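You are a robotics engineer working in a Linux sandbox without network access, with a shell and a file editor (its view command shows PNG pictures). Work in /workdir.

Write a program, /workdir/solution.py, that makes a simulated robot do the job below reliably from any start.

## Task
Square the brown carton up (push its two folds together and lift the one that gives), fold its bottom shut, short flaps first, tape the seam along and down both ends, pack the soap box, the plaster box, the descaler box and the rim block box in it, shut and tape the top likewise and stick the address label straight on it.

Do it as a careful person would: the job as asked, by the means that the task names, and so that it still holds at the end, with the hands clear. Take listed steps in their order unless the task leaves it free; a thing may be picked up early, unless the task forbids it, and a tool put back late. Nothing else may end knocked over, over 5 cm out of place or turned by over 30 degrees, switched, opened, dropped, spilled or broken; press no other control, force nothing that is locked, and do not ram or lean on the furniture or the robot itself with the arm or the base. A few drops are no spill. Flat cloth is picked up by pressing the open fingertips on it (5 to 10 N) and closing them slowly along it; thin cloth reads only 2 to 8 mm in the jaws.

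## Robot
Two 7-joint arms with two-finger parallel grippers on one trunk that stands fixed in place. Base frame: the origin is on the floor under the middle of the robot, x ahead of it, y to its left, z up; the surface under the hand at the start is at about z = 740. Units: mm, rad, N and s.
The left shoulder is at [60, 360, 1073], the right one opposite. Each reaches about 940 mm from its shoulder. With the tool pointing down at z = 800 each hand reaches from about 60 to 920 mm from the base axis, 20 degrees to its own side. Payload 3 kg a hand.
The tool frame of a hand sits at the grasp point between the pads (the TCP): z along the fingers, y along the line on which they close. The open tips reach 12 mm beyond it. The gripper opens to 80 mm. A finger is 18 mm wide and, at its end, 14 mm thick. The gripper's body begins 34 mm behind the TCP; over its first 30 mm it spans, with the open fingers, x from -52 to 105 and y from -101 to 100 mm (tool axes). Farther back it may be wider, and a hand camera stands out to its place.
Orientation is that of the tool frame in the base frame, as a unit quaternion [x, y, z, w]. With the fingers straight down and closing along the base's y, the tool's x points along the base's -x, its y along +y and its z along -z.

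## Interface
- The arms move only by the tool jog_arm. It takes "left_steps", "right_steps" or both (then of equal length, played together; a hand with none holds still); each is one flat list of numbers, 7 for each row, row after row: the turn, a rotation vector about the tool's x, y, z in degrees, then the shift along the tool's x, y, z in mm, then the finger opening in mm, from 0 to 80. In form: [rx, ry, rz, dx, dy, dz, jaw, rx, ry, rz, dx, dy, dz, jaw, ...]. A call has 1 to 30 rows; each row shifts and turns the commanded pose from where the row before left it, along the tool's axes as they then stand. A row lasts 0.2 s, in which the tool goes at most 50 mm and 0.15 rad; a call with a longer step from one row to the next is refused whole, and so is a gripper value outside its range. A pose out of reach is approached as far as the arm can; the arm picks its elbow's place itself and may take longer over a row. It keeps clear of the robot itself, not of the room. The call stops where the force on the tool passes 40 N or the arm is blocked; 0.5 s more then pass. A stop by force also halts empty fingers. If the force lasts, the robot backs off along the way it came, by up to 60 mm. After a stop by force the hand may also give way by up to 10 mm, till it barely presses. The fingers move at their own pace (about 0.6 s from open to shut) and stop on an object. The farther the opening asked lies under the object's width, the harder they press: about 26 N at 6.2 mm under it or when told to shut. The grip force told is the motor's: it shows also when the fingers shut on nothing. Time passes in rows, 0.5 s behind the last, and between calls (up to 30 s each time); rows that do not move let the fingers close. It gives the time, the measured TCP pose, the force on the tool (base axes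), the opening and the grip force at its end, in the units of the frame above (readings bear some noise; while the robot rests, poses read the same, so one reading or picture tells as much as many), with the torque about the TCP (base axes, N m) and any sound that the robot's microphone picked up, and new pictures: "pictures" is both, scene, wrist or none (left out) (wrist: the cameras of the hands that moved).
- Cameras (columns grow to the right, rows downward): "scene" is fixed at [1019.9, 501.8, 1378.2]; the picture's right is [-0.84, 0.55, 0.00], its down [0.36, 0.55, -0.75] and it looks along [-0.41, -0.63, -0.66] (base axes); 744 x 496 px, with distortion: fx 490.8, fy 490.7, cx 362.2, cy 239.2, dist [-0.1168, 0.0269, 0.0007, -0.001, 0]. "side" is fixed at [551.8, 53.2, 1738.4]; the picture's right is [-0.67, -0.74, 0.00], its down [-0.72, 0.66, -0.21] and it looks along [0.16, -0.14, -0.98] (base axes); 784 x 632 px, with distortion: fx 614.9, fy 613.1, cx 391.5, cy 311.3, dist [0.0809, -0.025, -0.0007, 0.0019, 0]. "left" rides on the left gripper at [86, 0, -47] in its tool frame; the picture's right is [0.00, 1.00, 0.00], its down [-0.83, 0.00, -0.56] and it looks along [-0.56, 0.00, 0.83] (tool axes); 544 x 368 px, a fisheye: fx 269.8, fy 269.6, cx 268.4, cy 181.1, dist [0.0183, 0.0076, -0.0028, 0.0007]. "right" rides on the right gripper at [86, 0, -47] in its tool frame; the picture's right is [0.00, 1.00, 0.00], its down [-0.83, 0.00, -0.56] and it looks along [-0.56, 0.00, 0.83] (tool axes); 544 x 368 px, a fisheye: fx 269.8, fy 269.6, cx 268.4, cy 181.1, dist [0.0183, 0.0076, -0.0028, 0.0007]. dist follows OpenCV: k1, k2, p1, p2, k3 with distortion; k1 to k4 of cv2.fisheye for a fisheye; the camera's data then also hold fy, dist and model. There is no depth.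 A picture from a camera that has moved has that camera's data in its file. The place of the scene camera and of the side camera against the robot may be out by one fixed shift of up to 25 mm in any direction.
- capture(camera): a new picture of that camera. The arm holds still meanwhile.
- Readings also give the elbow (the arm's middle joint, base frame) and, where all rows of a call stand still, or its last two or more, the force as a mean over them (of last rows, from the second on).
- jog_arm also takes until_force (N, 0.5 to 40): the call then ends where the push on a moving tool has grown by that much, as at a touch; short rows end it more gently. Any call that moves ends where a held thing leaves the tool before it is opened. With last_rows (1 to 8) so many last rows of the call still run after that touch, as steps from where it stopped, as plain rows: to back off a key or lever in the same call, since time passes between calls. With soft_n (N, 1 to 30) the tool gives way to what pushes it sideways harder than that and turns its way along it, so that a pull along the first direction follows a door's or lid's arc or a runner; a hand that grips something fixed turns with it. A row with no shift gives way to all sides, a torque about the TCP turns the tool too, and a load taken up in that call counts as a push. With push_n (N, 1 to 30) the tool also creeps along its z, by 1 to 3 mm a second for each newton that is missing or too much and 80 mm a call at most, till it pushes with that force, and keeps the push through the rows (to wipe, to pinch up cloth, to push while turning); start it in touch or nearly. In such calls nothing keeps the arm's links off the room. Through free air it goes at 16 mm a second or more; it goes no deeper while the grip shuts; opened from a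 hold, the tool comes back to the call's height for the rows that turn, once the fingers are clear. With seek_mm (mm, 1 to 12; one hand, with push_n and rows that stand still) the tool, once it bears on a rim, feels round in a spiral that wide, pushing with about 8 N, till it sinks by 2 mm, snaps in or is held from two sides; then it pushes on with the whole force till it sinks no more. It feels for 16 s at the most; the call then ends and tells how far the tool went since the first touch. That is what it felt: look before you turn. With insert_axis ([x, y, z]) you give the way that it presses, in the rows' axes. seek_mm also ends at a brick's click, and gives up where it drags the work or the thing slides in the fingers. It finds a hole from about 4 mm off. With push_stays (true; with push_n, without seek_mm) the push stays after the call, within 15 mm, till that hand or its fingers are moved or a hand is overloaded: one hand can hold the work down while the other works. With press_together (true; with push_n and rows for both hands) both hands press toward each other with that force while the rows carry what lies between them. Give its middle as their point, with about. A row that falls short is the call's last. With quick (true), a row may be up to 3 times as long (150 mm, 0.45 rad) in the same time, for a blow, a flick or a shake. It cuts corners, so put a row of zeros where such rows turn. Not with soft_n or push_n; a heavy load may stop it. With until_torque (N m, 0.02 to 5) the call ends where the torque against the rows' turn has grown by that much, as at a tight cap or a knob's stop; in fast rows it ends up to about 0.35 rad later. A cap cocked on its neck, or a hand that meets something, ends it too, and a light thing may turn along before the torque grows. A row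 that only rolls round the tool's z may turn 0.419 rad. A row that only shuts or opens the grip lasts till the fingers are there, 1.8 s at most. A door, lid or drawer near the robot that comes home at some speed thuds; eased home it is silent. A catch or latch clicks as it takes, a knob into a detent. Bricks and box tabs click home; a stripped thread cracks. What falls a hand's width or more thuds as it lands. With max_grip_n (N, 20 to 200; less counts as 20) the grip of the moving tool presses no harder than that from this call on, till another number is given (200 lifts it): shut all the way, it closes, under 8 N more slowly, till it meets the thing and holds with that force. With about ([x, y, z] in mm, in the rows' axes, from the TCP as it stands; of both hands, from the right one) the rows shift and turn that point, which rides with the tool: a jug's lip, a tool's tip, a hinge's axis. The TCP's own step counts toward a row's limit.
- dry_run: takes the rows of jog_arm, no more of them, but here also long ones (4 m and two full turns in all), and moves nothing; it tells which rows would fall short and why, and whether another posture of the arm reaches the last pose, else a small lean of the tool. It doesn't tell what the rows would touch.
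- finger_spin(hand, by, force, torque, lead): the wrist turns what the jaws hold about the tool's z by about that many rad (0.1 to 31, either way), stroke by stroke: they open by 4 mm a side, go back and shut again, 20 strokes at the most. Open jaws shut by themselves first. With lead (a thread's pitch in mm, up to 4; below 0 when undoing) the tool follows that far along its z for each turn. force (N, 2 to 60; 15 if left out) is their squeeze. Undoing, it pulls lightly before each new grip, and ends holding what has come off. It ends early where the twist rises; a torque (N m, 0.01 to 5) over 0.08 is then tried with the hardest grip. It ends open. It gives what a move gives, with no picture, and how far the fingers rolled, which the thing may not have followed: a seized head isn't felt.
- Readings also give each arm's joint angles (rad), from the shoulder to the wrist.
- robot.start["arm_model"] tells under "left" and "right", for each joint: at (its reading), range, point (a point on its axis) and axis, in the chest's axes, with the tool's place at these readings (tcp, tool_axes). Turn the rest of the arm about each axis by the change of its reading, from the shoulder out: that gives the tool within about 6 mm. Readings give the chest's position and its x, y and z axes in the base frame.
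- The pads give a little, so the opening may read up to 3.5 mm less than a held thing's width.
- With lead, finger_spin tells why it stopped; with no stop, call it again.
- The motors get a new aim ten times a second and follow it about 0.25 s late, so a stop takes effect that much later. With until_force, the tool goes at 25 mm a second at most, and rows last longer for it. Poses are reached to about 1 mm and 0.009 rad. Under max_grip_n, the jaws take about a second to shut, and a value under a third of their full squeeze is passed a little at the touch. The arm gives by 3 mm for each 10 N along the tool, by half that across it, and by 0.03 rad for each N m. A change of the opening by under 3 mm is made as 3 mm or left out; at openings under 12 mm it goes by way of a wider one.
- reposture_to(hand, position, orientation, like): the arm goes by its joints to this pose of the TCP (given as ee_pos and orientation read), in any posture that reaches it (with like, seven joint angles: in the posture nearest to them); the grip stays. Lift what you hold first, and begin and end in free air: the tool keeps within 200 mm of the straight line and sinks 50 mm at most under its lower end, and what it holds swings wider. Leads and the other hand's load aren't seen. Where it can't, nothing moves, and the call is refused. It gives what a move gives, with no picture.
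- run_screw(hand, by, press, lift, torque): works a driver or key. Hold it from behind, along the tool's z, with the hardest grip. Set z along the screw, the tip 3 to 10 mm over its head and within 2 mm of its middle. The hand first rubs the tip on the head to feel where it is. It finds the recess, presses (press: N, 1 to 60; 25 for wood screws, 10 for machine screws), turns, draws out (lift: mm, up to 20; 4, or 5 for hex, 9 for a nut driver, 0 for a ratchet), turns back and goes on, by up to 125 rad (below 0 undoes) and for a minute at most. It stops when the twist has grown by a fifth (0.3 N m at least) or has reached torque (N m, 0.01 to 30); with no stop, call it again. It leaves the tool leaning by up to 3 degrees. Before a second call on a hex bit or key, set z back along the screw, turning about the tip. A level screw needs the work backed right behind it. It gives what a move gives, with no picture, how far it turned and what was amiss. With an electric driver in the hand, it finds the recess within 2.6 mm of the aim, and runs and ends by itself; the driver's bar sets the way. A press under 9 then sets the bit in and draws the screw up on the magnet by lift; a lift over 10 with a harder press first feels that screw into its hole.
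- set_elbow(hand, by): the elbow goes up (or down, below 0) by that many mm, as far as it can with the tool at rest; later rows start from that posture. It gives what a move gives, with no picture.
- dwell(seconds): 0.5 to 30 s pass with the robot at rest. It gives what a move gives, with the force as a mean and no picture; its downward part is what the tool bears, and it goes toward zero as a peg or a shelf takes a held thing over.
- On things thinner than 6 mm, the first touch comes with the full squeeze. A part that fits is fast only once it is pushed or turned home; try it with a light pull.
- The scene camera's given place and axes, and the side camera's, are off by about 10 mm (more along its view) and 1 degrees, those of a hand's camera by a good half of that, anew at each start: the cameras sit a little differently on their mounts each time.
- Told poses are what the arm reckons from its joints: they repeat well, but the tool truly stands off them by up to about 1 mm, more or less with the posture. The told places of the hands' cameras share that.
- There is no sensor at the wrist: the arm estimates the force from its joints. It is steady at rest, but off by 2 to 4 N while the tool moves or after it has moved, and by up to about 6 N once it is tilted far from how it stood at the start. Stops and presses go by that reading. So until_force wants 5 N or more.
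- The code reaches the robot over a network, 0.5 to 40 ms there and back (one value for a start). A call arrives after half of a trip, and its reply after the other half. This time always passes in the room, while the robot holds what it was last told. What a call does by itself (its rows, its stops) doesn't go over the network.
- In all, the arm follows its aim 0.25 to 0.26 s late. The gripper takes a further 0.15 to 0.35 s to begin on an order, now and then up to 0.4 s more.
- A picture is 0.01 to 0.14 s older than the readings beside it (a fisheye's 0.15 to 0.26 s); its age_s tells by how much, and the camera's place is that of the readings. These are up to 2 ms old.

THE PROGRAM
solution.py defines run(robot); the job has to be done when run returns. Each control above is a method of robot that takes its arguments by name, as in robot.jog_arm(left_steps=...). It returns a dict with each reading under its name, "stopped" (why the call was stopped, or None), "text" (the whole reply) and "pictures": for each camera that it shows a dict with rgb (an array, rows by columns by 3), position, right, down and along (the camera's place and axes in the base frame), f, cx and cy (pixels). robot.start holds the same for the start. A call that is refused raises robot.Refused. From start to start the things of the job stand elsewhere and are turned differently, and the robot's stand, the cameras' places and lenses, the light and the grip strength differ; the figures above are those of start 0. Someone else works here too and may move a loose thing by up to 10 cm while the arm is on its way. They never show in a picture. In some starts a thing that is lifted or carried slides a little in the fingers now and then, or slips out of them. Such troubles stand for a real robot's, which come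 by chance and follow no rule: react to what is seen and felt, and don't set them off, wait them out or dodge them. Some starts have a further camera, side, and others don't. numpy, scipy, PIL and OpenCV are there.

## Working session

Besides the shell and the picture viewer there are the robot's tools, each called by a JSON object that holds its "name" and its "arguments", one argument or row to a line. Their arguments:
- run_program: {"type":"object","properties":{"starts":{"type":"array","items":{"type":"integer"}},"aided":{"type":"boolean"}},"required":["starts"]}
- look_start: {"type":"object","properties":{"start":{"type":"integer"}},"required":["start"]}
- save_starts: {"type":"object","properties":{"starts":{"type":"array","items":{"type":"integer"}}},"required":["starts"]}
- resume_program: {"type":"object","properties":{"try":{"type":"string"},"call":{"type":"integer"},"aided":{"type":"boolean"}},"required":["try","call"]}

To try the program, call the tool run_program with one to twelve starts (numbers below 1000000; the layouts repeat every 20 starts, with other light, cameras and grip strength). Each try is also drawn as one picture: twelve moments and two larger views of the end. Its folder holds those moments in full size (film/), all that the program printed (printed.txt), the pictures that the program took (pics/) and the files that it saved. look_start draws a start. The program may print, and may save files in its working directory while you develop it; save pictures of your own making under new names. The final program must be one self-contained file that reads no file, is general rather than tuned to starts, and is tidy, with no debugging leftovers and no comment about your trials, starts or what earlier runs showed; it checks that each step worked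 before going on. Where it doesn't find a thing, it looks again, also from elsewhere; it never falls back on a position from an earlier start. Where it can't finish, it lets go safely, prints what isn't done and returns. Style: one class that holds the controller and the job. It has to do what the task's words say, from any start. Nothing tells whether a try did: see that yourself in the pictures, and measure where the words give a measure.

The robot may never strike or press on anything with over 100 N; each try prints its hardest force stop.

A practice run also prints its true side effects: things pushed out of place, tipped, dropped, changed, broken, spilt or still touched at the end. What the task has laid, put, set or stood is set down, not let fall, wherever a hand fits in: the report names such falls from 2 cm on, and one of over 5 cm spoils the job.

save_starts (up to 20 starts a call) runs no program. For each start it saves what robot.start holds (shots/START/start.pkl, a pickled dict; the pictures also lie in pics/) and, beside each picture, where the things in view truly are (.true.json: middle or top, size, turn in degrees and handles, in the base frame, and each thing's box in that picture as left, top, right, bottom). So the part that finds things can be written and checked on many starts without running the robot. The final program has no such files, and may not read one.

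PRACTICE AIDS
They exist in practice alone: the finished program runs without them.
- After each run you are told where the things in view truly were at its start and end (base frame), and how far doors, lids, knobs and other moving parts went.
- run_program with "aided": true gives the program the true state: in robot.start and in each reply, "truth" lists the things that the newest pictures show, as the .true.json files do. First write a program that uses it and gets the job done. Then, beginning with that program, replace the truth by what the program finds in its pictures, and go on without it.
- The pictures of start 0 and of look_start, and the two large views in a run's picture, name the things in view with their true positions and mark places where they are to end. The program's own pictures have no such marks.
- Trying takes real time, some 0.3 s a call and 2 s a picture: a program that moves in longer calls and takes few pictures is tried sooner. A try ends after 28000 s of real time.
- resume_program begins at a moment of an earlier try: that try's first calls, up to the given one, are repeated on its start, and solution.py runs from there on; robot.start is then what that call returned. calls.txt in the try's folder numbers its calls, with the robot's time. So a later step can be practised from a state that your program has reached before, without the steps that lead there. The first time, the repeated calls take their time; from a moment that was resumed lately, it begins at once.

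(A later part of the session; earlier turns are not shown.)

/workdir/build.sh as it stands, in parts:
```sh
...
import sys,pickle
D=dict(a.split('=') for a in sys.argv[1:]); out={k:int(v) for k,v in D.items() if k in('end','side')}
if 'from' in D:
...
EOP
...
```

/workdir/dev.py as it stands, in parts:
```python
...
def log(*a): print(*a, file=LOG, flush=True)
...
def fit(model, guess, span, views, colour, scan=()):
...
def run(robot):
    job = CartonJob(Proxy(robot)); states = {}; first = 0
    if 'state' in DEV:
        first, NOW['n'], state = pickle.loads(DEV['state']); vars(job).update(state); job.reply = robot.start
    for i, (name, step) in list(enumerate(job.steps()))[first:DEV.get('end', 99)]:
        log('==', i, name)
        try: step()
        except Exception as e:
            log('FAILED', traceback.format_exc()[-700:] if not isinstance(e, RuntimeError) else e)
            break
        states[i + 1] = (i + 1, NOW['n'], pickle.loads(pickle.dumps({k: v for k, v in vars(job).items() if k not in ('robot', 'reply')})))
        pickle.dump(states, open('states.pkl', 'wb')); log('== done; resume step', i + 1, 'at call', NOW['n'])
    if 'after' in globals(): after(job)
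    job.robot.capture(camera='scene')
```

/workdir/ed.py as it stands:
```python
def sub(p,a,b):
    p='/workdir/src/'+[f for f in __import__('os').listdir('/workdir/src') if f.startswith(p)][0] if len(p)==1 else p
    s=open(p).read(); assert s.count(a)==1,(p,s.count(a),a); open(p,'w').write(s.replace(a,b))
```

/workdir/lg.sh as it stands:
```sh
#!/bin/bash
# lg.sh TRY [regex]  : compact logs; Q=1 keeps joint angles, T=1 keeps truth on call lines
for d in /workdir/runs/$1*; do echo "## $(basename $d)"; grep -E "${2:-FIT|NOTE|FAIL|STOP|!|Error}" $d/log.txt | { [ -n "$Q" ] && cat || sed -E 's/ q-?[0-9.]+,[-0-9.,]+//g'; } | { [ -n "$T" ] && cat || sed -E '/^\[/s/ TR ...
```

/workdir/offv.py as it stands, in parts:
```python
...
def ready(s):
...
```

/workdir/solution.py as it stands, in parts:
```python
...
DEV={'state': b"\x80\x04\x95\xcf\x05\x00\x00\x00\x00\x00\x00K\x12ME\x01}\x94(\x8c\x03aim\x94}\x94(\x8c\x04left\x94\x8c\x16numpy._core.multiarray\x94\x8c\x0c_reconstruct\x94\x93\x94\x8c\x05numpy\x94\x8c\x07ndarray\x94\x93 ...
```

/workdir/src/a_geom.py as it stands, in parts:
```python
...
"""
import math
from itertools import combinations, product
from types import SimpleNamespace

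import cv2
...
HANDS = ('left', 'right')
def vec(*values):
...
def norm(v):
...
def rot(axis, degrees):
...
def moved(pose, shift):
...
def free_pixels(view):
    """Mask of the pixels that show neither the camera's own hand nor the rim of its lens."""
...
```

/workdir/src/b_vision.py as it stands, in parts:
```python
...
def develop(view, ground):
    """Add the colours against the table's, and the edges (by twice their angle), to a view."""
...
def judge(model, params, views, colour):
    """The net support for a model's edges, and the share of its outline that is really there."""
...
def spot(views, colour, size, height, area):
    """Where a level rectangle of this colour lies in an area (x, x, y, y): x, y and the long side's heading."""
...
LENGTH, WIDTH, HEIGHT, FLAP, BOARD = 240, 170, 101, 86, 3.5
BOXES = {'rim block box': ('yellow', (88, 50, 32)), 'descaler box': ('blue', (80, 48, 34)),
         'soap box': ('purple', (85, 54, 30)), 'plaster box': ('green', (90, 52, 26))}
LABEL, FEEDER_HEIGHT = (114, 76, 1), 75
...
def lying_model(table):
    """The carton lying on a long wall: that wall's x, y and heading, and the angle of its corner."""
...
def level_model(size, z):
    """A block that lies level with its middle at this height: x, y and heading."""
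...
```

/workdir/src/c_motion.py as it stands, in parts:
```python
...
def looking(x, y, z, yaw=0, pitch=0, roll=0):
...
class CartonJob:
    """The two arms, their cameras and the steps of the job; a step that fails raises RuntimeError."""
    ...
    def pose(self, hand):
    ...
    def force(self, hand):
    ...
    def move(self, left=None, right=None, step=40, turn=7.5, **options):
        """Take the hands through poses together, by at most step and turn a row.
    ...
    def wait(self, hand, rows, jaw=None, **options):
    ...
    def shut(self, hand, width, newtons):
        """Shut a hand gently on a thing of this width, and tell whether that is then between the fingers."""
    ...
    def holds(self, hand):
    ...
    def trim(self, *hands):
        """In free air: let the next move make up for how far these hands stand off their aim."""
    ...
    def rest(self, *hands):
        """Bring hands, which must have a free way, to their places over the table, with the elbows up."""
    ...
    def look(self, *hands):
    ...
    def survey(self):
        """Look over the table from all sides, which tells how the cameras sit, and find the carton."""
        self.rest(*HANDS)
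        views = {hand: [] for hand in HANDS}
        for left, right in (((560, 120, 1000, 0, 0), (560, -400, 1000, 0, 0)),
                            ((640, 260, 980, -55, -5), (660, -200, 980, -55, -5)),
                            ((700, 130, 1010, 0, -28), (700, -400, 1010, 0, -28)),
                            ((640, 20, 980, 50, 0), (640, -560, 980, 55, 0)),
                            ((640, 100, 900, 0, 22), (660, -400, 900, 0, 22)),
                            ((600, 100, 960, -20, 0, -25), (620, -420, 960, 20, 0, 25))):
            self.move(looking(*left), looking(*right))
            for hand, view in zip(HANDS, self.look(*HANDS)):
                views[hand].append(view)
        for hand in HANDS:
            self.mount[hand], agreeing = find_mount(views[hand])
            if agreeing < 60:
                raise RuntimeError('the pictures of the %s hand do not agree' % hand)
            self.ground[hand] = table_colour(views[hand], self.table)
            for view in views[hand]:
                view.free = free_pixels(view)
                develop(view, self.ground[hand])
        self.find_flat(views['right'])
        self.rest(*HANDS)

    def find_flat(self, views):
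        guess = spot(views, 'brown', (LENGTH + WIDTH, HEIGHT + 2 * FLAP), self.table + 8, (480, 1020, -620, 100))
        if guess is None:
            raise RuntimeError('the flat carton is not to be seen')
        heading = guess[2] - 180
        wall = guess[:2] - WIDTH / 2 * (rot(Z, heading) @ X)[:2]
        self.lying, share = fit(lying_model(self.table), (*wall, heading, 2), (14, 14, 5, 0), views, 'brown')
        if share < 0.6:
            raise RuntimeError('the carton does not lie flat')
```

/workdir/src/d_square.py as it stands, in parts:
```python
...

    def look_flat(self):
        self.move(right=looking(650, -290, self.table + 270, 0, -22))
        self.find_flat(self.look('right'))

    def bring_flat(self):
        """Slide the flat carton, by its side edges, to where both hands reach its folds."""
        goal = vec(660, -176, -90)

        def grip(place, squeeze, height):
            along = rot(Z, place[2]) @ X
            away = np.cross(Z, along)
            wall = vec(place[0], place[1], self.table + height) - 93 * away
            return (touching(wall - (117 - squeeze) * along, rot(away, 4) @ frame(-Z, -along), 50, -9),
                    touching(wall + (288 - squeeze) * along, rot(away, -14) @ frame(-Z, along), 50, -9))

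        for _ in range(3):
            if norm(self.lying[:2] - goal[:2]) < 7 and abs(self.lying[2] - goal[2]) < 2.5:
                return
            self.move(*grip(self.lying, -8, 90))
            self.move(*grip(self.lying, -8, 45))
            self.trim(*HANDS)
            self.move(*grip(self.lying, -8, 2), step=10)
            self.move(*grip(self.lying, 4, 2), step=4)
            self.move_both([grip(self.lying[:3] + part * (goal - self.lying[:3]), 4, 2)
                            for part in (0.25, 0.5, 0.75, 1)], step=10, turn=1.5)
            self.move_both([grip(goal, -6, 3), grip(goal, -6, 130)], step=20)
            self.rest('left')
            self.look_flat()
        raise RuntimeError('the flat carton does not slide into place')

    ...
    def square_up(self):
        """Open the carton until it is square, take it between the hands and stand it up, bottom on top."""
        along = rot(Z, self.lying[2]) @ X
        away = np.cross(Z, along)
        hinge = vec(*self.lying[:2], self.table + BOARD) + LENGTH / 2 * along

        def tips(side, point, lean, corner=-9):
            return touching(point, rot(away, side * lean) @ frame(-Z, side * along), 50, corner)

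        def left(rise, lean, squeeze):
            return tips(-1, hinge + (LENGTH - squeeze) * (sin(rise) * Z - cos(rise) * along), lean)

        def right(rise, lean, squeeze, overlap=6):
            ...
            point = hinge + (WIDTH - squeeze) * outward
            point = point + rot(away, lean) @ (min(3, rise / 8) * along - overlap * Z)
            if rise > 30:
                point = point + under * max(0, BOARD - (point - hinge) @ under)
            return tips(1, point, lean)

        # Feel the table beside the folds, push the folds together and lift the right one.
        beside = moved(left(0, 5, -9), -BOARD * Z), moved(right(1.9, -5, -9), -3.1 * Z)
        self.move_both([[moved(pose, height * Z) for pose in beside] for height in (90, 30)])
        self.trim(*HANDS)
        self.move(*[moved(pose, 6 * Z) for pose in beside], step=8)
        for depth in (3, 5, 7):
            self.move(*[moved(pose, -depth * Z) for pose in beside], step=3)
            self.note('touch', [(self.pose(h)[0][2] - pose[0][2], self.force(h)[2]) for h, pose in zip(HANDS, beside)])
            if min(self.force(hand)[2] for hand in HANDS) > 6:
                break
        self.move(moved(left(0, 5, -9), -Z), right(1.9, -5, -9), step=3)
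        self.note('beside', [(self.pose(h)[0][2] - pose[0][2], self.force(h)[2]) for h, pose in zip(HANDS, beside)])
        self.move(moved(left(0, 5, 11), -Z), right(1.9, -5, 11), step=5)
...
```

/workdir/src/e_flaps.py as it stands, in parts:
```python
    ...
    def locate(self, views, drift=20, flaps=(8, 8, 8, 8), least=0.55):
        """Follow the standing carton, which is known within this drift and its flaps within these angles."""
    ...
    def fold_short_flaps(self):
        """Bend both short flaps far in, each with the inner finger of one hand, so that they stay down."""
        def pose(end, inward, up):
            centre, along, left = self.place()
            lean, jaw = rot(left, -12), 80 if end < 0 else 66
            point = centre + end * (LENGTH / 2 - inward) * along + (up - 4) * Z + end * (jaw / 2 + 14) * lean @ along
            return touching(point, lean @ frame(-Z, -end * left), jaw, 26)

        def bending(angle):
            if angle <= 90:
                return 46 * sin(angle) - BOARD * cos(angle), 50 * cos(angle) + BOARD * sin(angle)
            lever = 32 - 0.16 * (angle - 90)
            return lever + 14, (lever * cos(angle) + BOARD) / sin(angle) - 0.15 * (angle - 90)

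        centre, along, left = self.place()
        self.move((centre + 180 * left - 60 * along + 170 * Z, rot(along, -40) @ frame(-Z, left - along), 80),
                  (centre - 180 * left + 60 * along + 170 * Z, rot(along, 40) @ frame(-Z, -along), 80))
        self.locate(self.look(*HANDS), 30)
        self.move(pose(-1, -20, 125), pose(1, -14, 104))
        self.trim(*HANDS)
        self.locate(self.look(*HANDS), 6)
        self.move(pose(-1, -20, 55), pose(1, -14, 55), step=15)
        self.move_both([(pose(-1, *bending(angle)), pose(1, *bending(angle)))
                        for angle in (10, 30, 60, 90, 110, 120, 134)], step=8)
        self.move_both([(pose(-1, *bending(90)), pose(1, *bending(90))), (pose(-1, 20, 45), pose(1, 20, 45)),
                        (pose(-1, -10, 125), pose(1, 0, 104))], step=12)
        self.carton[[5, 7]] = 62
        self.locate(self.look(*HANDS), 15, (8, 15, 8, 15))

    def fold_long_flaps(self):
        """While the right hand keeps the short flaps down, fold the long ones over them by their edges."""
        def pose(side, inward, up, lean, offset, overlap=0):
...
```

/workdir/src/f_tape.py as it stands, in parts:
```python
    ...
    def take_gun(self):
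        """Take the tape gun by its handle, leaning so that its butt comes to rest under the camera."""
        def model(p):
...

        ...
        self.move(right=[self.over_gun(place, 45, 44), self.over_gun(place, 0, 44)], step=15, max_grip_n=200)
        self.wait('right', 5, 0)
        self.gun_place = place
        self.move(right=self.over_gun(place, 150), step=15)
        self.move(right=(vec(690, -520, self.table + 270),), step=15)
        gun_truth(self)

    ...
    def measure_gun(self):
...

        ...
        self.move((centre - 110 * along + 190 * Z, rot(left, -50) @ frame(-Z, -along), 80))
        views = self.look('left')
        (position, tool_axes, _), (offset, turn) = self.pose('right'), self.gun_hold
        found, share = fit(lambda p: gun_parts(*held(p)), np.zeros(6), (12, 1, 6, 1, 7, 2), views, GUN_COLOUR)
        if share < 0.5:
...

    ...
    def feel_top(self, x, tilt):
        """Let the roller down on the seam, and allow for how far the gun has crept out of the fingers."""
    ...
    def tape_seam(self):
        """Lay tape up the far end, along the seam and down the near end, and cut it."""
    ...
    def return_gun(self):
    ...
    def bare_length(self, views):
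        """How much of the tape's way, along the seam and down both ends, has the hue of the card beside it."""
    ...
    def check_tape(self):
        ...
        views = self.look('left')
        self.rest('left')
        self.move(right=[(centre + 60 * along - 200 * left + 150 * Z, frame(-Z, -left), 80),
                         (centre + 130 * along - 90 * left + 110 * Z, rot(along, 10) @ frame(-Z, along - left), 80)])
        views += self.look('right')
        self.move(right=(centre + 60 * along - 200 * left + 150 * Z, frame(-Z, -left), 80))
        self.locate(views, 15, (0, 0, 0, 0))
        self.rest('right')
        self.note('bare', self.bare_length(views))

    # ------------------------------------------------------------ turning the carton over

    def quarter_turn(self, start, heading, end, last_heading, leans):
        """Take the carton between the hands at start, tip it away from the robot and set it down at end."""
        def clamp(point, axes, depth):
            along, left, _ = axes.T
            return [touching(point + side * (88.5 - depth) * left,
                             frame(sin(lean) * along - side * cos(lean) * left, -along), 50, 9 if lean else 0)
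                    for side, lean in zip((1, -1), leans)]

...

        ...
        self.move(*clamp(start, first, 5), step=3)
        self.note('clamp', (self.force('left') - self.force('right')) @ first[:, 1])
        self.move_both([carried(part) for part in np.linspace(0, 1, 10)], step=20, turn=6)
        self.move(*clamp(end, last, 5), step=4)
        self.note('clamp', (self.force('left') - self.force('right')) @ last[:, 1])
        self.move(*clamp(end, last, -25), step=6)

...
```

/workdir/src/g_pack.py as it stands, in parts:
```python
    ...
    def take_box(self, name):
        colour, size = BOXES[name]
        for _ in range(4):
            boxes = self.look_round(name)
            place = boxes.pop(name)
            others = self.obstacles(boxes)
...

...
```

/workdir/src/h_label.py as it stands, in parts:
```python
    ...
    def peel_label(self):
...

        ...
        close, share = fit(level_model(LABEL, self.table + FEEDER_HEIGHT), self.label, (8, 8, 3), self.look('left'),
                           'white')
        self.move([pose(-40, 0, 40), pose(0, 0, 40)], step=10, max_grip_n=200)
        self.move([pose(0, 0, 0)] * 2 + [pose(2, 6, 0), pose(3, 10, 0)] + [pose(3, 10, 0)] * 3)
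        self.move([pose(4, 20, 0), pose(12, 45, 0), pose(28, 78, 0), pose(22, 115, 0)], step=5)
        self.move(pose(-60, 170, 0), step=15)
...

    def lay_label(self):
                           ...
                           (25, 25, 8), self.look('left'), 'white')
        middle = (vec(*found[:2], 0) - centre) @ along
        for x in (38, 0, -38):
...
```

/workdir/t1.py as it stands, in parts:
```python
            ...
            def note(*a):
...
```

```bash
cd /workdir && ./lg.sh 076 "FIT.*(_label)|NOTE|FAIL|STOP|!|Error|^== [0-9]" | sed -E 's/ [fklr]B(89|9[01])//g' | cut -c1-150; python3 mont.py v/m.png 2 640 $(ls runs/076_start7/fit*_0.png | tail -2) $(ls runs/076_start7/pics/*left.png | tail -3 | head -1) $(ls runs/076_start7/pics/*scene.png | tail -1)
```

```text
## 076_start7
== 18 tape
  NOTE gun in tool: centre -42.4,17.5,8.5 handle 47.1,0.7,-17.8 pitch 16.4 yaw -13 tilt 91
[338] 688s roll:934 |r 882,-230,972 F-0,-3,-2 w22 ! heard: rip, snap, rip
[339] 690s roll:934 |r 882,-230,981 F0,-4,-1 w22 ! heard: snap, rip
[341] 693s roll:934 |r 882,-231,1009 F-0,-3,-2 w22 ! heard: rip
[343] 701s feel_top:989 STOP:stopped in row 16 (right hand): the force on the tool changed by as much as was asked; the commanded pose now  |r 790,-19
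  NOTE creep 7.5 5.4
[345] 706s roll:934 |r 686,-150,1048 F3,-4,11 w22 ! heard: rip, rip, rip
[349] 721s roll:934 |r 526,-85,1015 F2,-4,5 w24 ! heard: rip, rip, rip, rip
[350] 723s roll:934 |r 469,-62,999 F2,-2,1 w23 ! heard: rip, rip
[352] 730s roll:934 |r 403,-35,944 F1,-3,-3 w24 ! heard: rip
[353] 732s roll:934 |r 403,-35,933 F0,-3,-3 w25 ! heard: rip
[362] 755s roll:934 |r 502,-291,1144 F1,-4,-1 w22 ! heard: snap
  NOTE gun in tool: centre -49,17.1,9.8 handle 40.1,0.6,-16.1 pitch 16.2 yaw -24 tilt 90
== 19 return
== 20 check
  NOTE contrast 12.9,11.8,12,10.8,11.8,12.4,12.1,13.8,14.2,13.1,11.8,12.2,12.1,14.1,12.6,12.2,12.5,12.6
  NOTE contrast 83.5,84.8,84.6,85.8,82.9,83.7,84.6,84.1,84.1,85.2,84.3,84.4,83.9,83.8,83.3,82.6,82.2,82.4
  NOTE contrast 52.5,49.2,48.3,47,44.7,42.9,41.3,39.4,36.7,35.6,33,31,29.1,27.3
  NOTE bare 0
== 21 peel
  FIT6 peel_label:1279 white 912.8,109.5,36.4 q0.92 address label=912,109,815/-54 
== 22 lay
  FIT7 lay_label:1305 white 704,-109.5,-21.1 q0.95 address label=705,-110,845/-111 
  NOTE dab -2.3,2.7,7.5
  NOTE dab -2.9,2.8,7.8
  NOTE dab -2.1,4.3,6.6
  FIT8 lay_label:1315 white 703.8,-109.7,-21.2 q0.95 address label=705,-110,845/-111 
```

View /workdir/v/m.png

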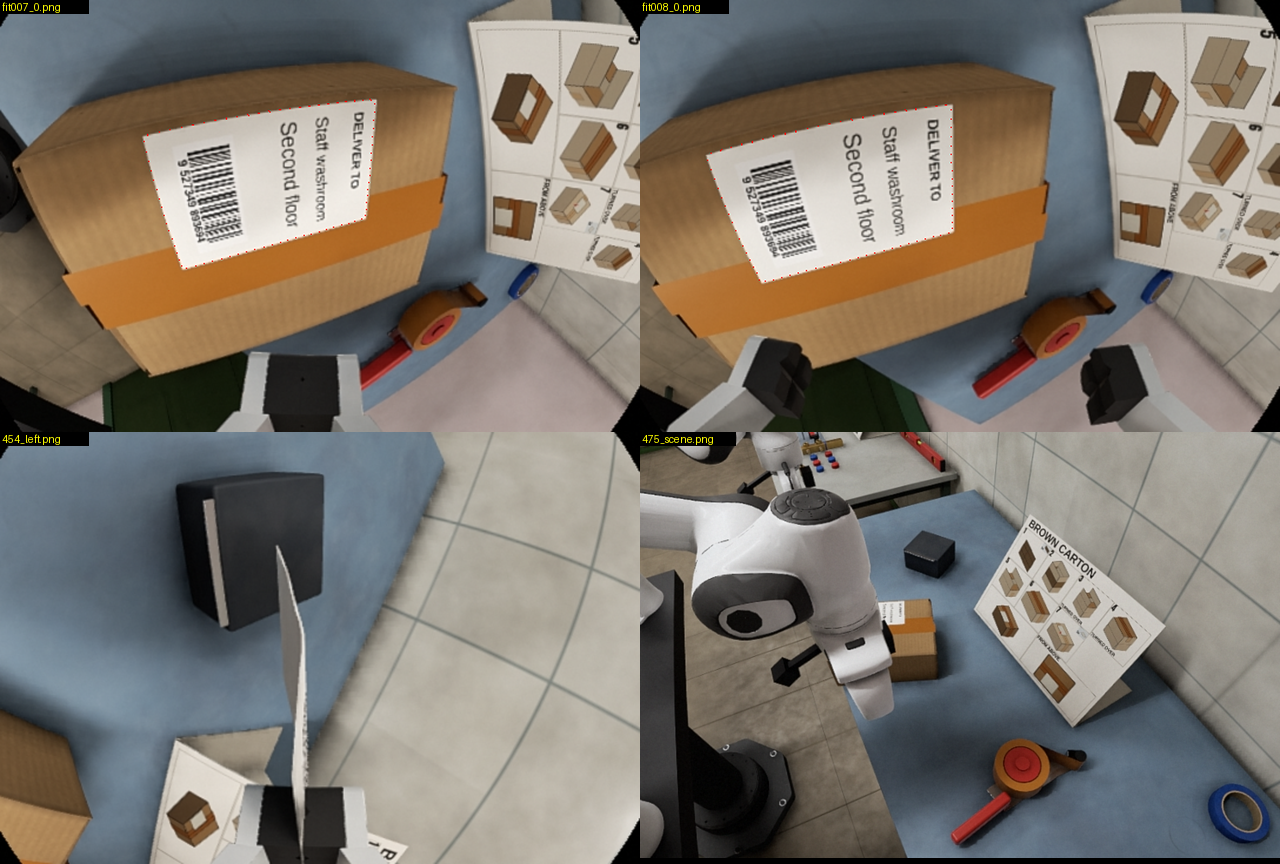

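```bash
cd /workdir
python3 - <<'E'
from offv import *
W,T=ready(8)
best=None
for k,t in T.items(): pass
c=vec(1073,-317,873); u=rot(Z,-86)@X
ims=[]
v=W['right'][4]
im=Image.fromarray(v.rgb).rotate(180).resize((1632,1104),Image.BICUBIC); im.crop((400,0,1300,700)).save('v/a.png')
E
```

```text
(no output)
```

View /workdir/v/a.png

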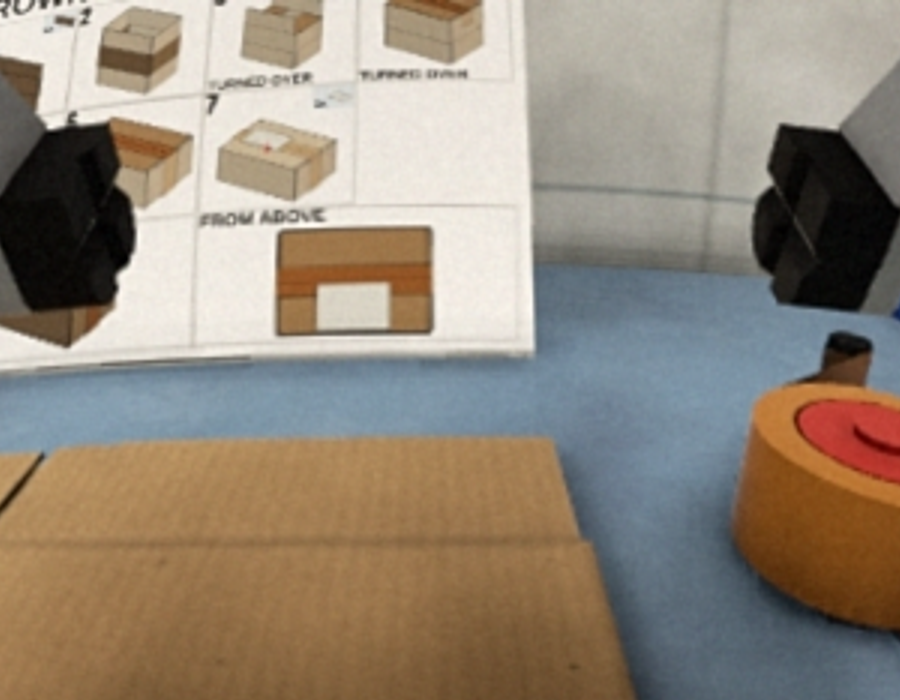

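```bash
cd /workdir && python3 - <<'E'
from ed import sub
sub('a',"import math\n","import math\nfrom contextlib import suppress\nfrom functools import partial\n")
sub('c',"""        self.find_flat(views['right'])
        self.rest(*HANDS)
""","""        self.rest(*HANDS)
""")
sub('c',"which tells how the cameras sit, and find the carton.","which tells how the cameras sit and how they show colours.")
sub('c',"""            for view in views[hand]:
                view.free = free_pixels(view)
                develop(view, self.ground[hand])
""","")
s=open('src/c_motion.py').read(); s=s[:s.index("\n    def find_flat(")]; open('src/c_motion.py','w').write(s)
sub('d',"""    def look_flat(self):
        self.move(right=looking(650, -290, self.table + 270, 0, -22))
        self.find_flat(self.look('right'))
""","""    def find_flat(self):
        views = []
        for place in ((650, -290, self.table + 290, 0, -22), (660, -170, self.table + 270, -40, -12)):
            self.move(right=looking(*place))
            views += self.look('right')
        self.rest('right')
        guess = spot(views, 'brown', (LENGTH + WIDTH, HEIGHT + 2 * FLAP), self.table + 8, (480, 1020, -620, 100))
        if guess is None:
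            raise RuntimeError('the flat carton is not to be seen')
        heading = guess[2] - 180
        wall = guess[:2] - WIDTH / 2 * (rot(Z, heading) @ X)[:2]
        self.lying, share = fit(lying_model(self.table), (*wall, heading, 2), (14, 14, 5, 0), views, 'brown')
        if share < 0.6:
            raise RuntimeError('the carton does not lie flat')

    def confirm_flat(self):
        found, share = fit(lying_model(self.table), self.lying, (8, 8, 3, 0), self.look(*HANDS), 'brown')
        if share < 0.5 or norm(found - self.lying) > 6:
            raise RuntimeError('the flat carton is no longer there')
""")
sub('d',"""        for _ in range(3):
            if norm(""","""        for _ in range(4):
            self.find_flat()
            if norm(""")
sub('d',"""            self.move(*grip(self.lying, -8, 45))
            self.trim(*HANDS)
""","""            self.move(*grip(self.lying, -8, 55))
            self.trim(*HANDS)
            self.confirm_flat()
""")
sub('d',"""            self.rest('left')
            self.look_flat()
""","""            self.rest(*HANDS)
""")
sub('d',"""        along = rot(Z, self.lying[2]) @ X
        away = np.cross(Z, along)
        hinge =""","""        self.bring_flat()
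        along = rot(Z, self.lying[2]) @ X
        away = np.cross(Z, along)
        hinge =""")
sub('d',"""for height in (90, 30)])
        self.trim(*HANDS)
""","""for height in (90, 55)])
        self.trim(*HANDS)
        self.confirm_flat()
""")
sub('e',"""        self.locate(self.look(*HANDS), 15, (8, 15, 8, 15))
""","""        self.locate(self.look(*HANDS), 15, (8, 15, 8, 15))
        if self.carton[[5, 7]].min() < 55:
            raise RuntimeError('a short flap springs back too far')
""")
sub('f',"""        self.wait('right', 5, 0)
        self.gun_place = place
""","""        self.gun_place = place
        if not self.shut('right', 23, 200):
            raise RuntimeError('the tape gun is not between the fingers')
""")
sub('f',"""        self.locate(views, 15, (0, 0, 0, 0))
        self.rest('right')
        self.note('bare', self.bare_length(views))
""","""        self.rest('right')
        self.locate(views, 15, (0, 0, 0, 0))
        if self.bare_length(views) > 4:
            raise RuntimeError('the tape does not cover the seam and both ends')

    def tape(self):
        self.take_gun()
        self.tape_seam()
        self.return_gun()
        self.check_tape()
""")
sub('f',"""        self.note('clamp', (self.force('left') - self.force('right')) @ first[:, 1])
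""","""        self.note('clamp', (self.force('left') - self.force('right')) @ first[:, 1])
        if (self.force('left') - self.force('right')) @ first[:, 1] < 8:
            raise RuntimeError('the carton is not between the hands')
""")
sub('f',"""        self.note('clamp', (self.force('left') - self.force('right')) @ last[:, 1])
""","")
sub('h',"""                           'white')
        self.move([pose(-40""","""                           'white')
        if share < 0.5 or norm(close - self.label) > 6:
            raise RuntimeError('the label is no longer there')
        self.move([pose(-40""")
sub('h',"""        self.look('left')

""","""        if judge(level_model(LABEL, self.table + FEEDER_HEIGHT), close, self.look('left'), 'white')[1] > 0.4:
            raise RuntimeError('the label stays on its feeder')

""")
sub('h',"""        middle = (vec""","""        if share < 0.4:
            raise RuntimeError('the label does not lie on the carton')
        middle = (vec""")
sub('h',"""        self.rest('left')
""","""        self.rest('left')
        if share < 0.7 or abs(found[2] - self.carton[2]) > 5:
            raise RuntimeError('the label is not flat and straight')
""")
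E
cat > src/z_run.py <<'E'

    # ------------------------------------------------------------ the job

    def withdraw(self):
        """Back both hands off what they touch, put back what they hold, and bring them to rest."""
        for hand in HANDS:
            position, axes, _ = self.pose(hand)
            back = position - 20 * axes[:, 2]
            self.aim[hand] = position, axes, self.aim[hand][2]
            with suppress(RuntimeError):
                self.move(**{hand: [(back,), (vec(*back[:2], max(back[2], self.table + 290)),)]}, step=15)
        if self.taken_from and self.holds('left'):
            self.move([moved(self.taken_from[:2], height * Z) for height in (220, 20)], step=25)
            self.move(self.taken_from[:2], step=4, until_force=10)
            self.wait('left', 4, self.taken_from[2])
            self.move(moved(self.taken_from, 220 * Z))
        self.taken_from = None
        if self.holds('right'):
            self.return_gun()
        self.rest(*HANDS)

    def attempt(self, step, tries):
        """Try a step until it works, and tell whether it did."""
        for _ in range(tries):
            try:
                step()
                return True
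            except (RuntimeError, self.robot.Refused) as trouble:
                print('Trouble:', trouble)
                self.note('TROUBLE', str(trouble))
            with suppress(RuntimeError, self.robot.Refused):
                self.withdraw()
        return False

    def steps(self):
        """What is to be done, how, and how often that may be tried."""
        def closing(end):
            return [('fold the short %s flaps' % end, self.fold_short_flaps, 2),
                    ('fold the long %s flaps' % end, self.fold_long_flaps, 2), ('tape the ' + end, self.tape, 4)]

        return [('look over the table', self.survey, 2), ('square the carton up', self.square_up, 4),
                *closing('bottom'), ('turn the carton over', self.turn_over, 1),
                *[('pack the ' + name, partial(self.pack_box, name), 4) for name in BOXES],
                ('slide the carton out', self.push_out, 1), *closing('top'),
                ('peel the label', self.peel_label, 3), ('stick the label on', self.lay_label, 1)]

    def run(self):
        steps = self.steps()
        while steps and self.attempt(*steps[0][1:]):
            steps.pop(0)
        print('Not done: ' + ', '.join(name for name, *_ in steps) if steps else 'The job is done.')


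def run(robot):
    CartonJob(robot).run()
E
python3 - <<'E'
s=open('/workdir/dev.py').read()
s=s.replace("for i, (name, step) in list","for i, (name, step, tries) in list").replace("        try: step()\n","        try:\n            if not job.attempt(step, min(tries, DEV.get('tries', 9))): raise RuntimeError('gave up')\n")
open('/workdir/dev.py','w').write(s)
s=open('/workdir/build.sh').read().replace("('end','side')","('end','side','tries')"); open('/workdir/build.sh','w').write(s)
E
cat > sm.sh <<'E'
#!/bin/bash
# sm.sh TRY : one-screen summary (troubles, stops, last step)
for d in /workdir/runs/$1*; do echo "## $(basename $d): $(grep -E '^== [0-9]' $d/log.txt | tail -1) $(grep -c '^FAILED' $d/log.txt | sed 's/^0$/OK/;s/^1$/FAILED/')"; awk '/^== [0-9]/{s=$2} /TROUBLE|Error|STOP:|out of reach|thud|crack/{ if ($0 !~ /feel_top.*changed by as much/) print "  s" s, $0}' $d/log.txt | sed -E 's/ q-?[0-9.]+,[-0-9.,]+//g; s/ TR .*//; s/\(the readings are from after.*\|([lr] )/|\1/; s/stopped in //; s/the force on the tool //; s/ +NOTE//' | cut -c1-${W:-170} | head -${N:-8}; done
E
chmod +x sm.sh; ./build.sh tries=2
```

```text
(no output)
```

{"name": "run_program", "arguments": {
  "starts": [0,1,2,3],
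  "aided": true
}}

```text
start 0: the program ran to its end; ended at 623 s after 291 calls; force stops 0; side effects: none; picture: runs/077_start0/film.png
truly, at the start (base frame, mm): brown carton middle [680.0, -180.0, 742.0], turned -81.0 degrees; soap box middle [728.0, 57.0, 755.0], turned -89.0 degrees; brown carton inside top [636.0, -187.0, 828.0], turned -81.0 degrees; plaster box middle [777.0, 214.0, 753.0], turned -114.0 degrees; descaler box middle [619.0, 26.0, 757.0], turned -101.0 degrees; rim block box middle [644.0, 204.0, 756.0], turned -86.0 degrees; address label middle [892.0, 103.0, 815.0], turned -102.0 degrees; brown carton back bottom flap middle [614.0, -363.0, 752.0], turned to 0.0 degrees (shut 90.0, open 0.0); brown carton front bottom flap middle [588.0, -195.0, 742.0], turned to 0.0 degrees (shut 90.0, open 0.0); brown carton left bottom flap middle [586.0, -160.0, 749.0], turned to 0.0 degrees (shut 90.0, open 0.0); brown carton back wall middle [707.0, -348.0, 752.0], turned to 178.0 degrees (shut 90.0, open 0.0); brown carton left wall middle [675.0, -146.0, 749.0], turned to 2.0 degrees (shut 90.0, open 0.0); brown carton back top flap middle [800.0, -333.0, 752.0], turned to 0.0 degrees (shut 90.0, open 0.0); brown carton front top flap middle [773.0, -166.0, 742.0], turned to 0.0 degrees (shut 90.0, open 0.0); brown carton left top flap middle [763.0, -131.0, 749.0], turned to 0.0 degrees (shut 90.0, open 0.0)
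truly, at the end (base frame, mm): brown carton middle [714.0, -63.0, 799.0], turned -23.0 degrees; soap box middle [675.0, -169.0, 793.0], turned -114.0 degrees; brown carton inside top [681.0, -141.0, 751.0], turned -23.0 degrees; plaster box middle [676.0, -169.0, 821.0], turned -114.0 degrees; descaler box middle [673.0, -167.0, 761.0], turned -113.0 degrees; rim block box middle [748.0, -198.0, 766.0], turned -110.0 degrees; address label middle [892.0, 103.0, 815.0], turned -102.0 degrees; brown carton front top flap middle [713.0, -66.0, 893.0], turned to -1.4 degrees (shut 90.0, open 0.0); brown carton back top flap middle [651.0, -228.0, 886.0], turned to 0.4 degrees (shut 90.0, open 0.0); brown carton left top flap middle [608.0, -113.0, 857.0], turned to 69.9 degrees (shut 90.0, open 0.0); brown carton left wall middle [571.0, -97.0, 796.0], turned to 87.7 degrees (shut 90.0, open 0.0); brown carton back wall middle [653.0, -225.0, 792.0], turned to 92.3 degrees (shut 90.0, open 0.0); brown carton right top flap middle [757.0, -180.0, 858.0], turned to 69.3 degrees (shut 90.0, open 0.0); brown carton left bottom flap middle [612.0, -110.0, 749.0], turned to 89.7 degrees (shut 90.0, open 0.0); brown carton front bottom flap middle [698.0, -101.0, 745.0], turned to 87.7 degrees (shut 90.0, open 0.0); red tape gun middle [783.0, -584.0, 769.0], turned 9.0 degrees
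truly, parts that move: brown carton back bottom flap turns from 90 (shut) to 0 (open) degrees: 0 at the start, -0.8 to 88 on the way, 87.8 at the end; brown carton front bottom flap turns from 90 (shut) to 0 (open) degrees: 0 at the start, -0.3 to 87.7 on the way, 87.7 at the end; brown carton left bottom flap turns from 90 (shut) to 0 (open) degrees: 0 at the start, 0 to 124 on the way, 89.7 at the end; brown carton back wall turns from 90 (shut) to 0 (open) degrees: 178 at the start, 53.6 to 178 on the way, 92.3 at the end; brown carton left wall turns from 90 (shut) to 0 (open) degrees: 2 at the start, 2 to 126.4 on the way, 87.7 at the end; brown carton back top flap turns from 90 (shut) to 0 (open) degrees: 0 at the start, -1.3 to 1.5 on the way, 0.4 at the end; brown carton front top flap turns from 90 (shut) to 0 (open) degrees: 0 at the start, -2.8 to 3.4 on the way, -1.4 at the end; brown carton left top flap turns from 90 (shut) to 0 (open) degrees: 0 at the start, 0 to 136.2 on the way, 69.9 at the end
Trouble: the carton is not where it should be
Trouble: the carton is not where it should be

start 1: the program ran to its end; ended at 92 s after 48 calls; force stops 0; side effects: none; picture: runs/077_start1/film.png
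truly, at the start (base frame, mm): brown carton middle [718.0, -209.0, 742.0], turned -72.0 degrees; soap box middle [816.0, 4.0, 755.0], turned -110.0 degrees; brown carton inside top [675.0, -223.0, 828.0], turned -72.0 degrees; plaster box middle [777.0, 166.0, 753.0], turned -106.0 degrees; descaler box middle [682.0, 33.0, 757.0], turned -87.0 degrees; rim block box middle [655.0, 186.0, 756.0], turned -81.0 degrees; address label middle [916.0, 106.0, 815.0], turned -103.0 degrees; brown carton left bottom flap middle [621.0, -203.0, 749.0], turned to 0.0 degrees (shut 90.0, open 0.0); brown carton front bottom flap middle [628.0, -238.0, 742.0], turned to 0.0 degrees (shut 90.0, open 0.0); brown carton left wall middle [707.0, -176.0, 749.0], turned to 2.0 degrees (shut 90.0, open 0.0); brown carton back bottom flap middle [679.0, -400.0, 752.0], turned to 0.0 degrees (shut 90.0, open 0.0); brown carton back wall middle [769.0, -371.0, 752.0], turned to 178.0 degrees (shut 90.0, open 0.0); brown carton left top flap middle [793.0, -149.0, 749.0], turned to 0.0 degrees (shut 90.0, open 0.0); brown carton front top flap middle [807.0, -181.0, 742.0], turned to 0.0 degrees (shut 90.0, open 0.0); label feeder middle [942.0, 100.0, 777.0], turned -103.0 degrees
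truly, at the end (base frame, mm): brown carton middle [662.0, -175.0, 742.0], turned -90.0 degrees; soap box middle [816.0, 4.0, 755.0], turned -110.0 degrees; brown carton inside top [617.0, -175.0, 829.0], turned -90.0 degrees; plaster box middle [777.0, 166.0, 753.0], turned -106.0 degrees; descaler box middle [682.0, 33.0, 757.0], turned -87.0 degrees; rim block box middle [655.0, 186.0, 756.0], turned -81.0 degrees; address label middle [916.0, 106.0, 815.0], turned -103.0 degrees; brown carton back bottom flap middle [569.0, -345.0, 752.0], turned to -0.0 degrees (shut 90.0, open 0.0); brown carton back wall middle [662.0, -345.0, 752.0], turned to 178.0 degrees (shut 90.0, open 0.0); brown carton back top flap middle [756.0, -344.0, 752.0], turned to 0.0 degrees (shut 90.0, open 0.0); brown carton left bottom flap middle [572.0, -140.0, 749.0], turned to 0.2 degrees (shut 90.0, open 0.0); red tape gun middle [784.0, -586.0, 769.0], turned 10.0 degrees; brown carton left wall middle [662.0, -140.0, 749.0], turned to 2.0 degrees (shut 90.0, open 0.0); brown carton front bottom flap middle [568.0, -175.0, 742.0], turned to -0.0 degrees (shut 90.0, open 0.0); brown carton left top flap middle [752.0, -139.0, 749.0], turned to 0.0 degrees (shut 90.0, open 0.0); brown carton front top flap middle [756.0, -174.0, 742.0], turned to 0.1 degrees (shut 90.0, open 0.0)
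truly, parts that move: brown carton left bottom flap turns from 90 (shut) to 0 (open) degrees: 0 at the start, 0 to 0.3 on the way, 0.2 at the end; brown carton front bottom flap turns from 90 (shut) to 0 (open) degrees: 0 at the start, 0 to 0 on the way, -0 at the end; brown carton left wall turns from 90 (shut) to 0 (open) degrees: 2 at the start, 2 to 2 on the way, 2 at the end; brown carton back bottom flap turns from 90 (shut) to 0 (open) degrees: 0 at the start, 0 to 0.1 on the way, -0 at the end; brown carton back wall turns from 90 (shut) to 0 (open) degrees: 178 at the start, 178 to 178 on the way, 178 at the end; brown carton left top flap turns from 90 (shut) to 0 (open) degrees: 0 at the start, 0 to 0 on the way, 0 at the end; brown carton front top flap turns from 90 (shut) to 0 (open) degrees: 0 at the start, 0 to 0.1 on the way, 0.1 at the end; brown carton back top flap turns from 90 (shut) to 0 (open) degrees: 0 at the start, 0 to 0 on the way, 0 at the end
Trouble: the flat carton is no longer there
Trouble: the flat carton is no longer there

start 2: the program ran to its end; ended at 528 s after 256 calls; force stops 2, the hardest at 65 N; side effects: descaler box was let fall 3 cm into its place; picture: runs/077_start2/film.png
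truly, at the start (base frame, mm): brown carton middle [685.0, -168.0, 742.0], turned -74.0 degrees; soap box middle [763.0, 38.0, 755.0], turned -92.0 degrees; brown carton inside top [642.0, -181.0, 828.0], turned -74.0 degrees; plaster box middle [769.0, 169.0, 753.0], turned -94.0 degrees; descaler box middle [665.0, 27.0, 757.0], turned -92.0 degrees; rim block box middle [687.0, 199.0, 756.0], turned -78.0 degrees; address label middle [855.0, 139.0, 815.0], turned -94.0 degrees; brown carton front bottom flap middle [594.0, -194.0, 742.0], turned to 0.0 degrees (shut 90.0, open 0.0); brown carton left bottom flap middle [588.0, -160.0, 749.0], turned to 0.0 degrees (shut 90.0, open 0.0); brown carton back bottom flap middle [642.0, -358.0, 752.0], turned to 0.0 degrees (shut 90.0, open 0.0); brown carton left wall middle [675.0, -135.0, 749.0], turned to 2.0 degrees (shut 90.0, open 0.0); brown carton back wall middle [732.0, -332.0, 752.0], turned to 178.0 degrees (shut 90.0, open 0.0); brown carton left top flap middle [761.0, -110.0, 749.0], turned to 0.0 degrees (shut 90.0, open 0.0); brown carton front top flap middle [775.0, -142.0, 742.0], turned to 0.0 degrees (shut 90.0, open 0.0); brown carton back top flap middle [822.0, -306.0, 752.0], turned to 0.0 degrees (shut 90.0, open 0.0)
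truly, at the end (base frame, mm): brown carton middle [692.0, -59.0, 792.0], turned -19.0 degrees; soap box middle [657.0, -166.0, 793.0], turned -109.0 degrees; brown carton inside top [664.0, -141.0, 748.0], turned -19.0 degrees; plaster box middle [769.0, 169.0, 753.0], turned -94.0 degrees; descaler box middle [650.0, -165.0, 761.0], turned -107.0 degrees; rim block box middle [703.0, -187.0, 763.0], turned -110.0 degrees; address label middle [855.0, 139.0, 815.0], turned -94.0 degrees; brown carton front top flap middle [692.0, -58.0, 886.0], turned to -1.5 degrees (shut 90.0, open 0.0); brown carton back top flap middle [643.0, -225.0, 886.0], turned to 1.3 degrees (shut 90.0, open 0.0); brown carton left top flap middle [551.0, -103.0, 882.0], turned to -1.4 degrees (shut 90.0, open 0.0); brown carton back wall middle [643.0, -226.0, 792.0], turned to 92.3 degrees (shut 90.0, open 0.0); brown carton left wall middle [552.0, -104.0, 792.0], turned to 87.7 degrees (shut 90.0, open 0.0); brown carton right top flap middle [782.0, -181.0, 882.0], turned to 1.2 degrees (shut 90.0, open 0.0); brown carton left bottom flap middle [593.0, -116.0, 745.0], turned to 89.7 degrees (shut 90.0, open 0.0); brown carton front bottom flap middle [678.0, -100.0, 742.0], turned to 90.0 degrees (shut 90.0, open 0.0); red tape gun middle [789.0, -584.0, 769.0], turned 10.0 degrees
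truly, parts that move: brown carton front bottom flap turns from 90 (shut) to 0 (open) degrees: 0 at the start, -1.4 to 90.3 on the way, 90 at the end; brown carton left bottom flap turns from 90 (shut) to 0 (open) degrees: 0 at the start, 0 to 123.5 on the way, 89.7 at the end; brown carton back bottom flap turns from 90 (shut) to 0 (open) degrees: 0 at the start, -2.7 to 90.3 on the way, 90 at the end; brown carton left wall turns from 90 (shut) to 0 (open) degrees: 2 at the start, 2 to 126.4 on the way, 87.7 at the end; brown carton back wall turns from 90 (shut) to 0 (open) degrees: 178 at the start, 53.6 to 178 on the way, 92.3 at the end; brown carton left top flap turns from 90 (shut) to 0 (open) degrees: 0 at the start, -2.5 to 0 on the way, -1.4 at the end; brown carton front top flap turns from 90 (shut) to 0 (open) degrees: 0 at the start, -2.2 to 2.3 on the way, -1.5 at the end; brown carton back top flap turns from 90 (shut) to 0 (open) degrees: 0 at the start, -1.3 to 1.7 on the way, 1.3 at the end
Trouble: stopped in row 14 (left hand): the force on the tool passed its limit at 65 N (the readings are from after the stop); the commanded pose is now the measured one
Trouble: stopped in row 4 (left hand): the force on the tool passed its limit at 46 N (the readings are from after the stop); the commanded pose is now the measured one

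start 3: the program ran to its end; ended at 96 s after 48 calls; force stops 0; side effects: none; picture: runs/077_start3/film.png
truly, at the start (base frame, mm): brown carton middle [738.0, -201.0, 742.0], turned -91.0 degrees; soap box middle [785.0, 3.0, 755.0], turned -68.0 degrees; brown carton inside top [693.0, -201.0, 828.0], turned -91.0 degrees; plaster box middle [767.0, 138.0, 753.0], turned -103.0 degrees; descaler box middle [666.0, 27.0, 757.0], turned -90.0 degrees; rim block box middle [640.0, 200.0, 756.0], turned -115.0 degrees; address label middle [895.0, 99.0, 815.0], turned -88.0 degrees; brown carton front bottom flap middle [644.0, -200.0, 742.0], turned to 0.0 degrees (shut 90.0, open 0.0); brown carton left bottom flap middle [648.0, -165.0, 749.0], turned to 0.0 degrees (shut 90.0, open 0.0); brown carton back bottom flap middle [641.0, -370.0, 752.0], turned to 0.0 degrees (shut 90.0, open 0.0); brown carton right bottom flap middle [644.0, -405.0, 745.0], turned to -0.0 degrees (shut 90.0, open 0.0); label feeder middle [921.0, 100.0, 777.0], turned -88.0 degrees; brown carton left wall middle [738.0, -166.0, 749.0], turned to 2.0 degrees (shut 90.0, open 0.0); brown carton back wall middle [734.0, -371.0, 752.0], turned to 178.0 degrees (shut 90.0, open 0.0); brown carton right wall middle [734.0, -407.0, 745.0], turned to 2.0 degrees (shut 90.0, open 0.0)
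truly, at the end (base frame, mm): brown carton middle [663.0, -176.0, 742.0], turned -90.0 degrees; soap box middle [785.0, 3.0, 755.0], turned -68.0 degrees; brown carton inside top [618.0, -176.0, 829.0], turned -90.0 degrees; plaster box middle [767.0, 138.0, 753.0], turned -103.0 degrees; descaler box middle [666.0, 27.0, 757.0], turned -90.0 degrees; rim block box middle [640.0, 200.0, 756.0], turned -115.0 degrees; address label middle [895.0, 99.0, 815.0], turned -88.0 degrees; brown carton right bottom flap middle [572.0, -380.0, 745.0], turned to -0.0 degrees (shut 90.0, open 0.0); brown carton back bottom flap middle [568.0, -345.0, 751.0], turned to 0.3 degrees (shut 90.0, open 0.0); brown carton back wall middle [662.0, -346.0, 752.0], turned to 178.0 degrees (shut 90.0, open 0.0); brown carton right wall middle [662.0, -381.0, 745.0], turned to 2.0 degrees (shut 90.0, open 0.0); brown carton right top flap middle [752.0, -381.0, 745.0], turned to -0.0 degrees (shut 90.0, open 0.0); brown carton back top flap middle [756.0, -346.0, 752.0], turned to 0.0 degrees (shut 90.0, open 0.0); brown carton left bottom flap middle [573.0, -140.0, 748.0], turned to 0.3 degrees (shut 90.0, open 0.0); red tape gun middle [784.0, -586.0, 769.0], turned 10.0 degrees; brown carton left wall middle [663.0, -141.0, 749.0], turned to 2.0 degrees (shut 90.0, open 0.0)
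truly, parts that move: brown carton front bottom flap turns from 90 (shut) to 0 (open) degrees: 0 at the start, 0 to 0 on the way, -0 at the end; brown carton left bottom flap turns from 90 (shut) to 0 (open) degrees: 0 at the start, 0 to 0.3 on the way, 0.3 at the end; brown carton back bottom flap turns from 90 (shut) to 0 (open) degrees: 0 at the start, 0 to 0.3 on the way, 0.3 at the end; brown carton right bottom flap turns from 90 (shut) to 0 (open) degrees: -0 at the start, -0 to -0 on the way, -0 at the end; brown carton left wall turns from 90 (shut) to 0 (open) degrees: 2 at the start, 2 to 2 on the way, 2 at the end; brown carton back wall turns from 90 (shut) to 0 (open) degrees: 178 at the start, 178 to 178 on the way, 178 at the end; brown carton right wall turns from 90 (shut) to 0 (open) degrees: 2 at the start, 2 to 2 on the way, 2 at the end; brown carton back top flap turns from 90 (shut) to 0 (open) degrees: 0 at the start, 0 to 0 on the way, 0 at the end
Trouble: the flat carton is no longer there
Trouble: the flat carton is no longer there
```

```bash
cd /workdir; ./sm.sh 077
```

```text
## 077_start0: == 12 fold the long top flaps FAILED
  s9 [259] 541s pack_box:1250 STOP:row 5 (left hand): changed by as much as was asked; the commanded pose now li |l 646,-150,836 F-0,-3,3 w50
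  s12 TROUBLE the carton is not where it should be
  s12 TROUBLE the carton is not where it should be
## 077_start1: == 1 square the carton up FAILED
  s1 TROUBLE the flat carton is no longer there
  s1 TROUBLE the flat carton is no longer there
## 077_start2: == 9 pack the plaster box FAILED
  s7 [210] 447s pack_box:1250 STOP:row 4 (left hand): changed by as much as was asked; the commanded pose now li |l 645,-170,797 F-1,-2,-2 w49
  s9 [242] 501s drag_box:1200 STOP:row 14 (left hand): passed its limit at 65 N |l 782,162,823 F-4,-1,4 w24
  s9 TROUBLE row 14 (left hand): passed its limit at 65 N (the readings are from after the stop); the commanded pose is now the measured one
  s9 [252] 520s drag_box:1202 STOP:row 4 (left hand): passed its limit at 46 N |l 788,162,824 F-1,-0,6 w3
  s9 TROUBLE row 4 (left hand): passed its limit at 46 N (the readings are from after the stop); the commanded pose is now the measured one
## 077_start3: == 1 square the carton up FAILED
  s1 TROUBLE the flat carton is no longer there
  s1 TROUBLE the flat carton is no longer there
```

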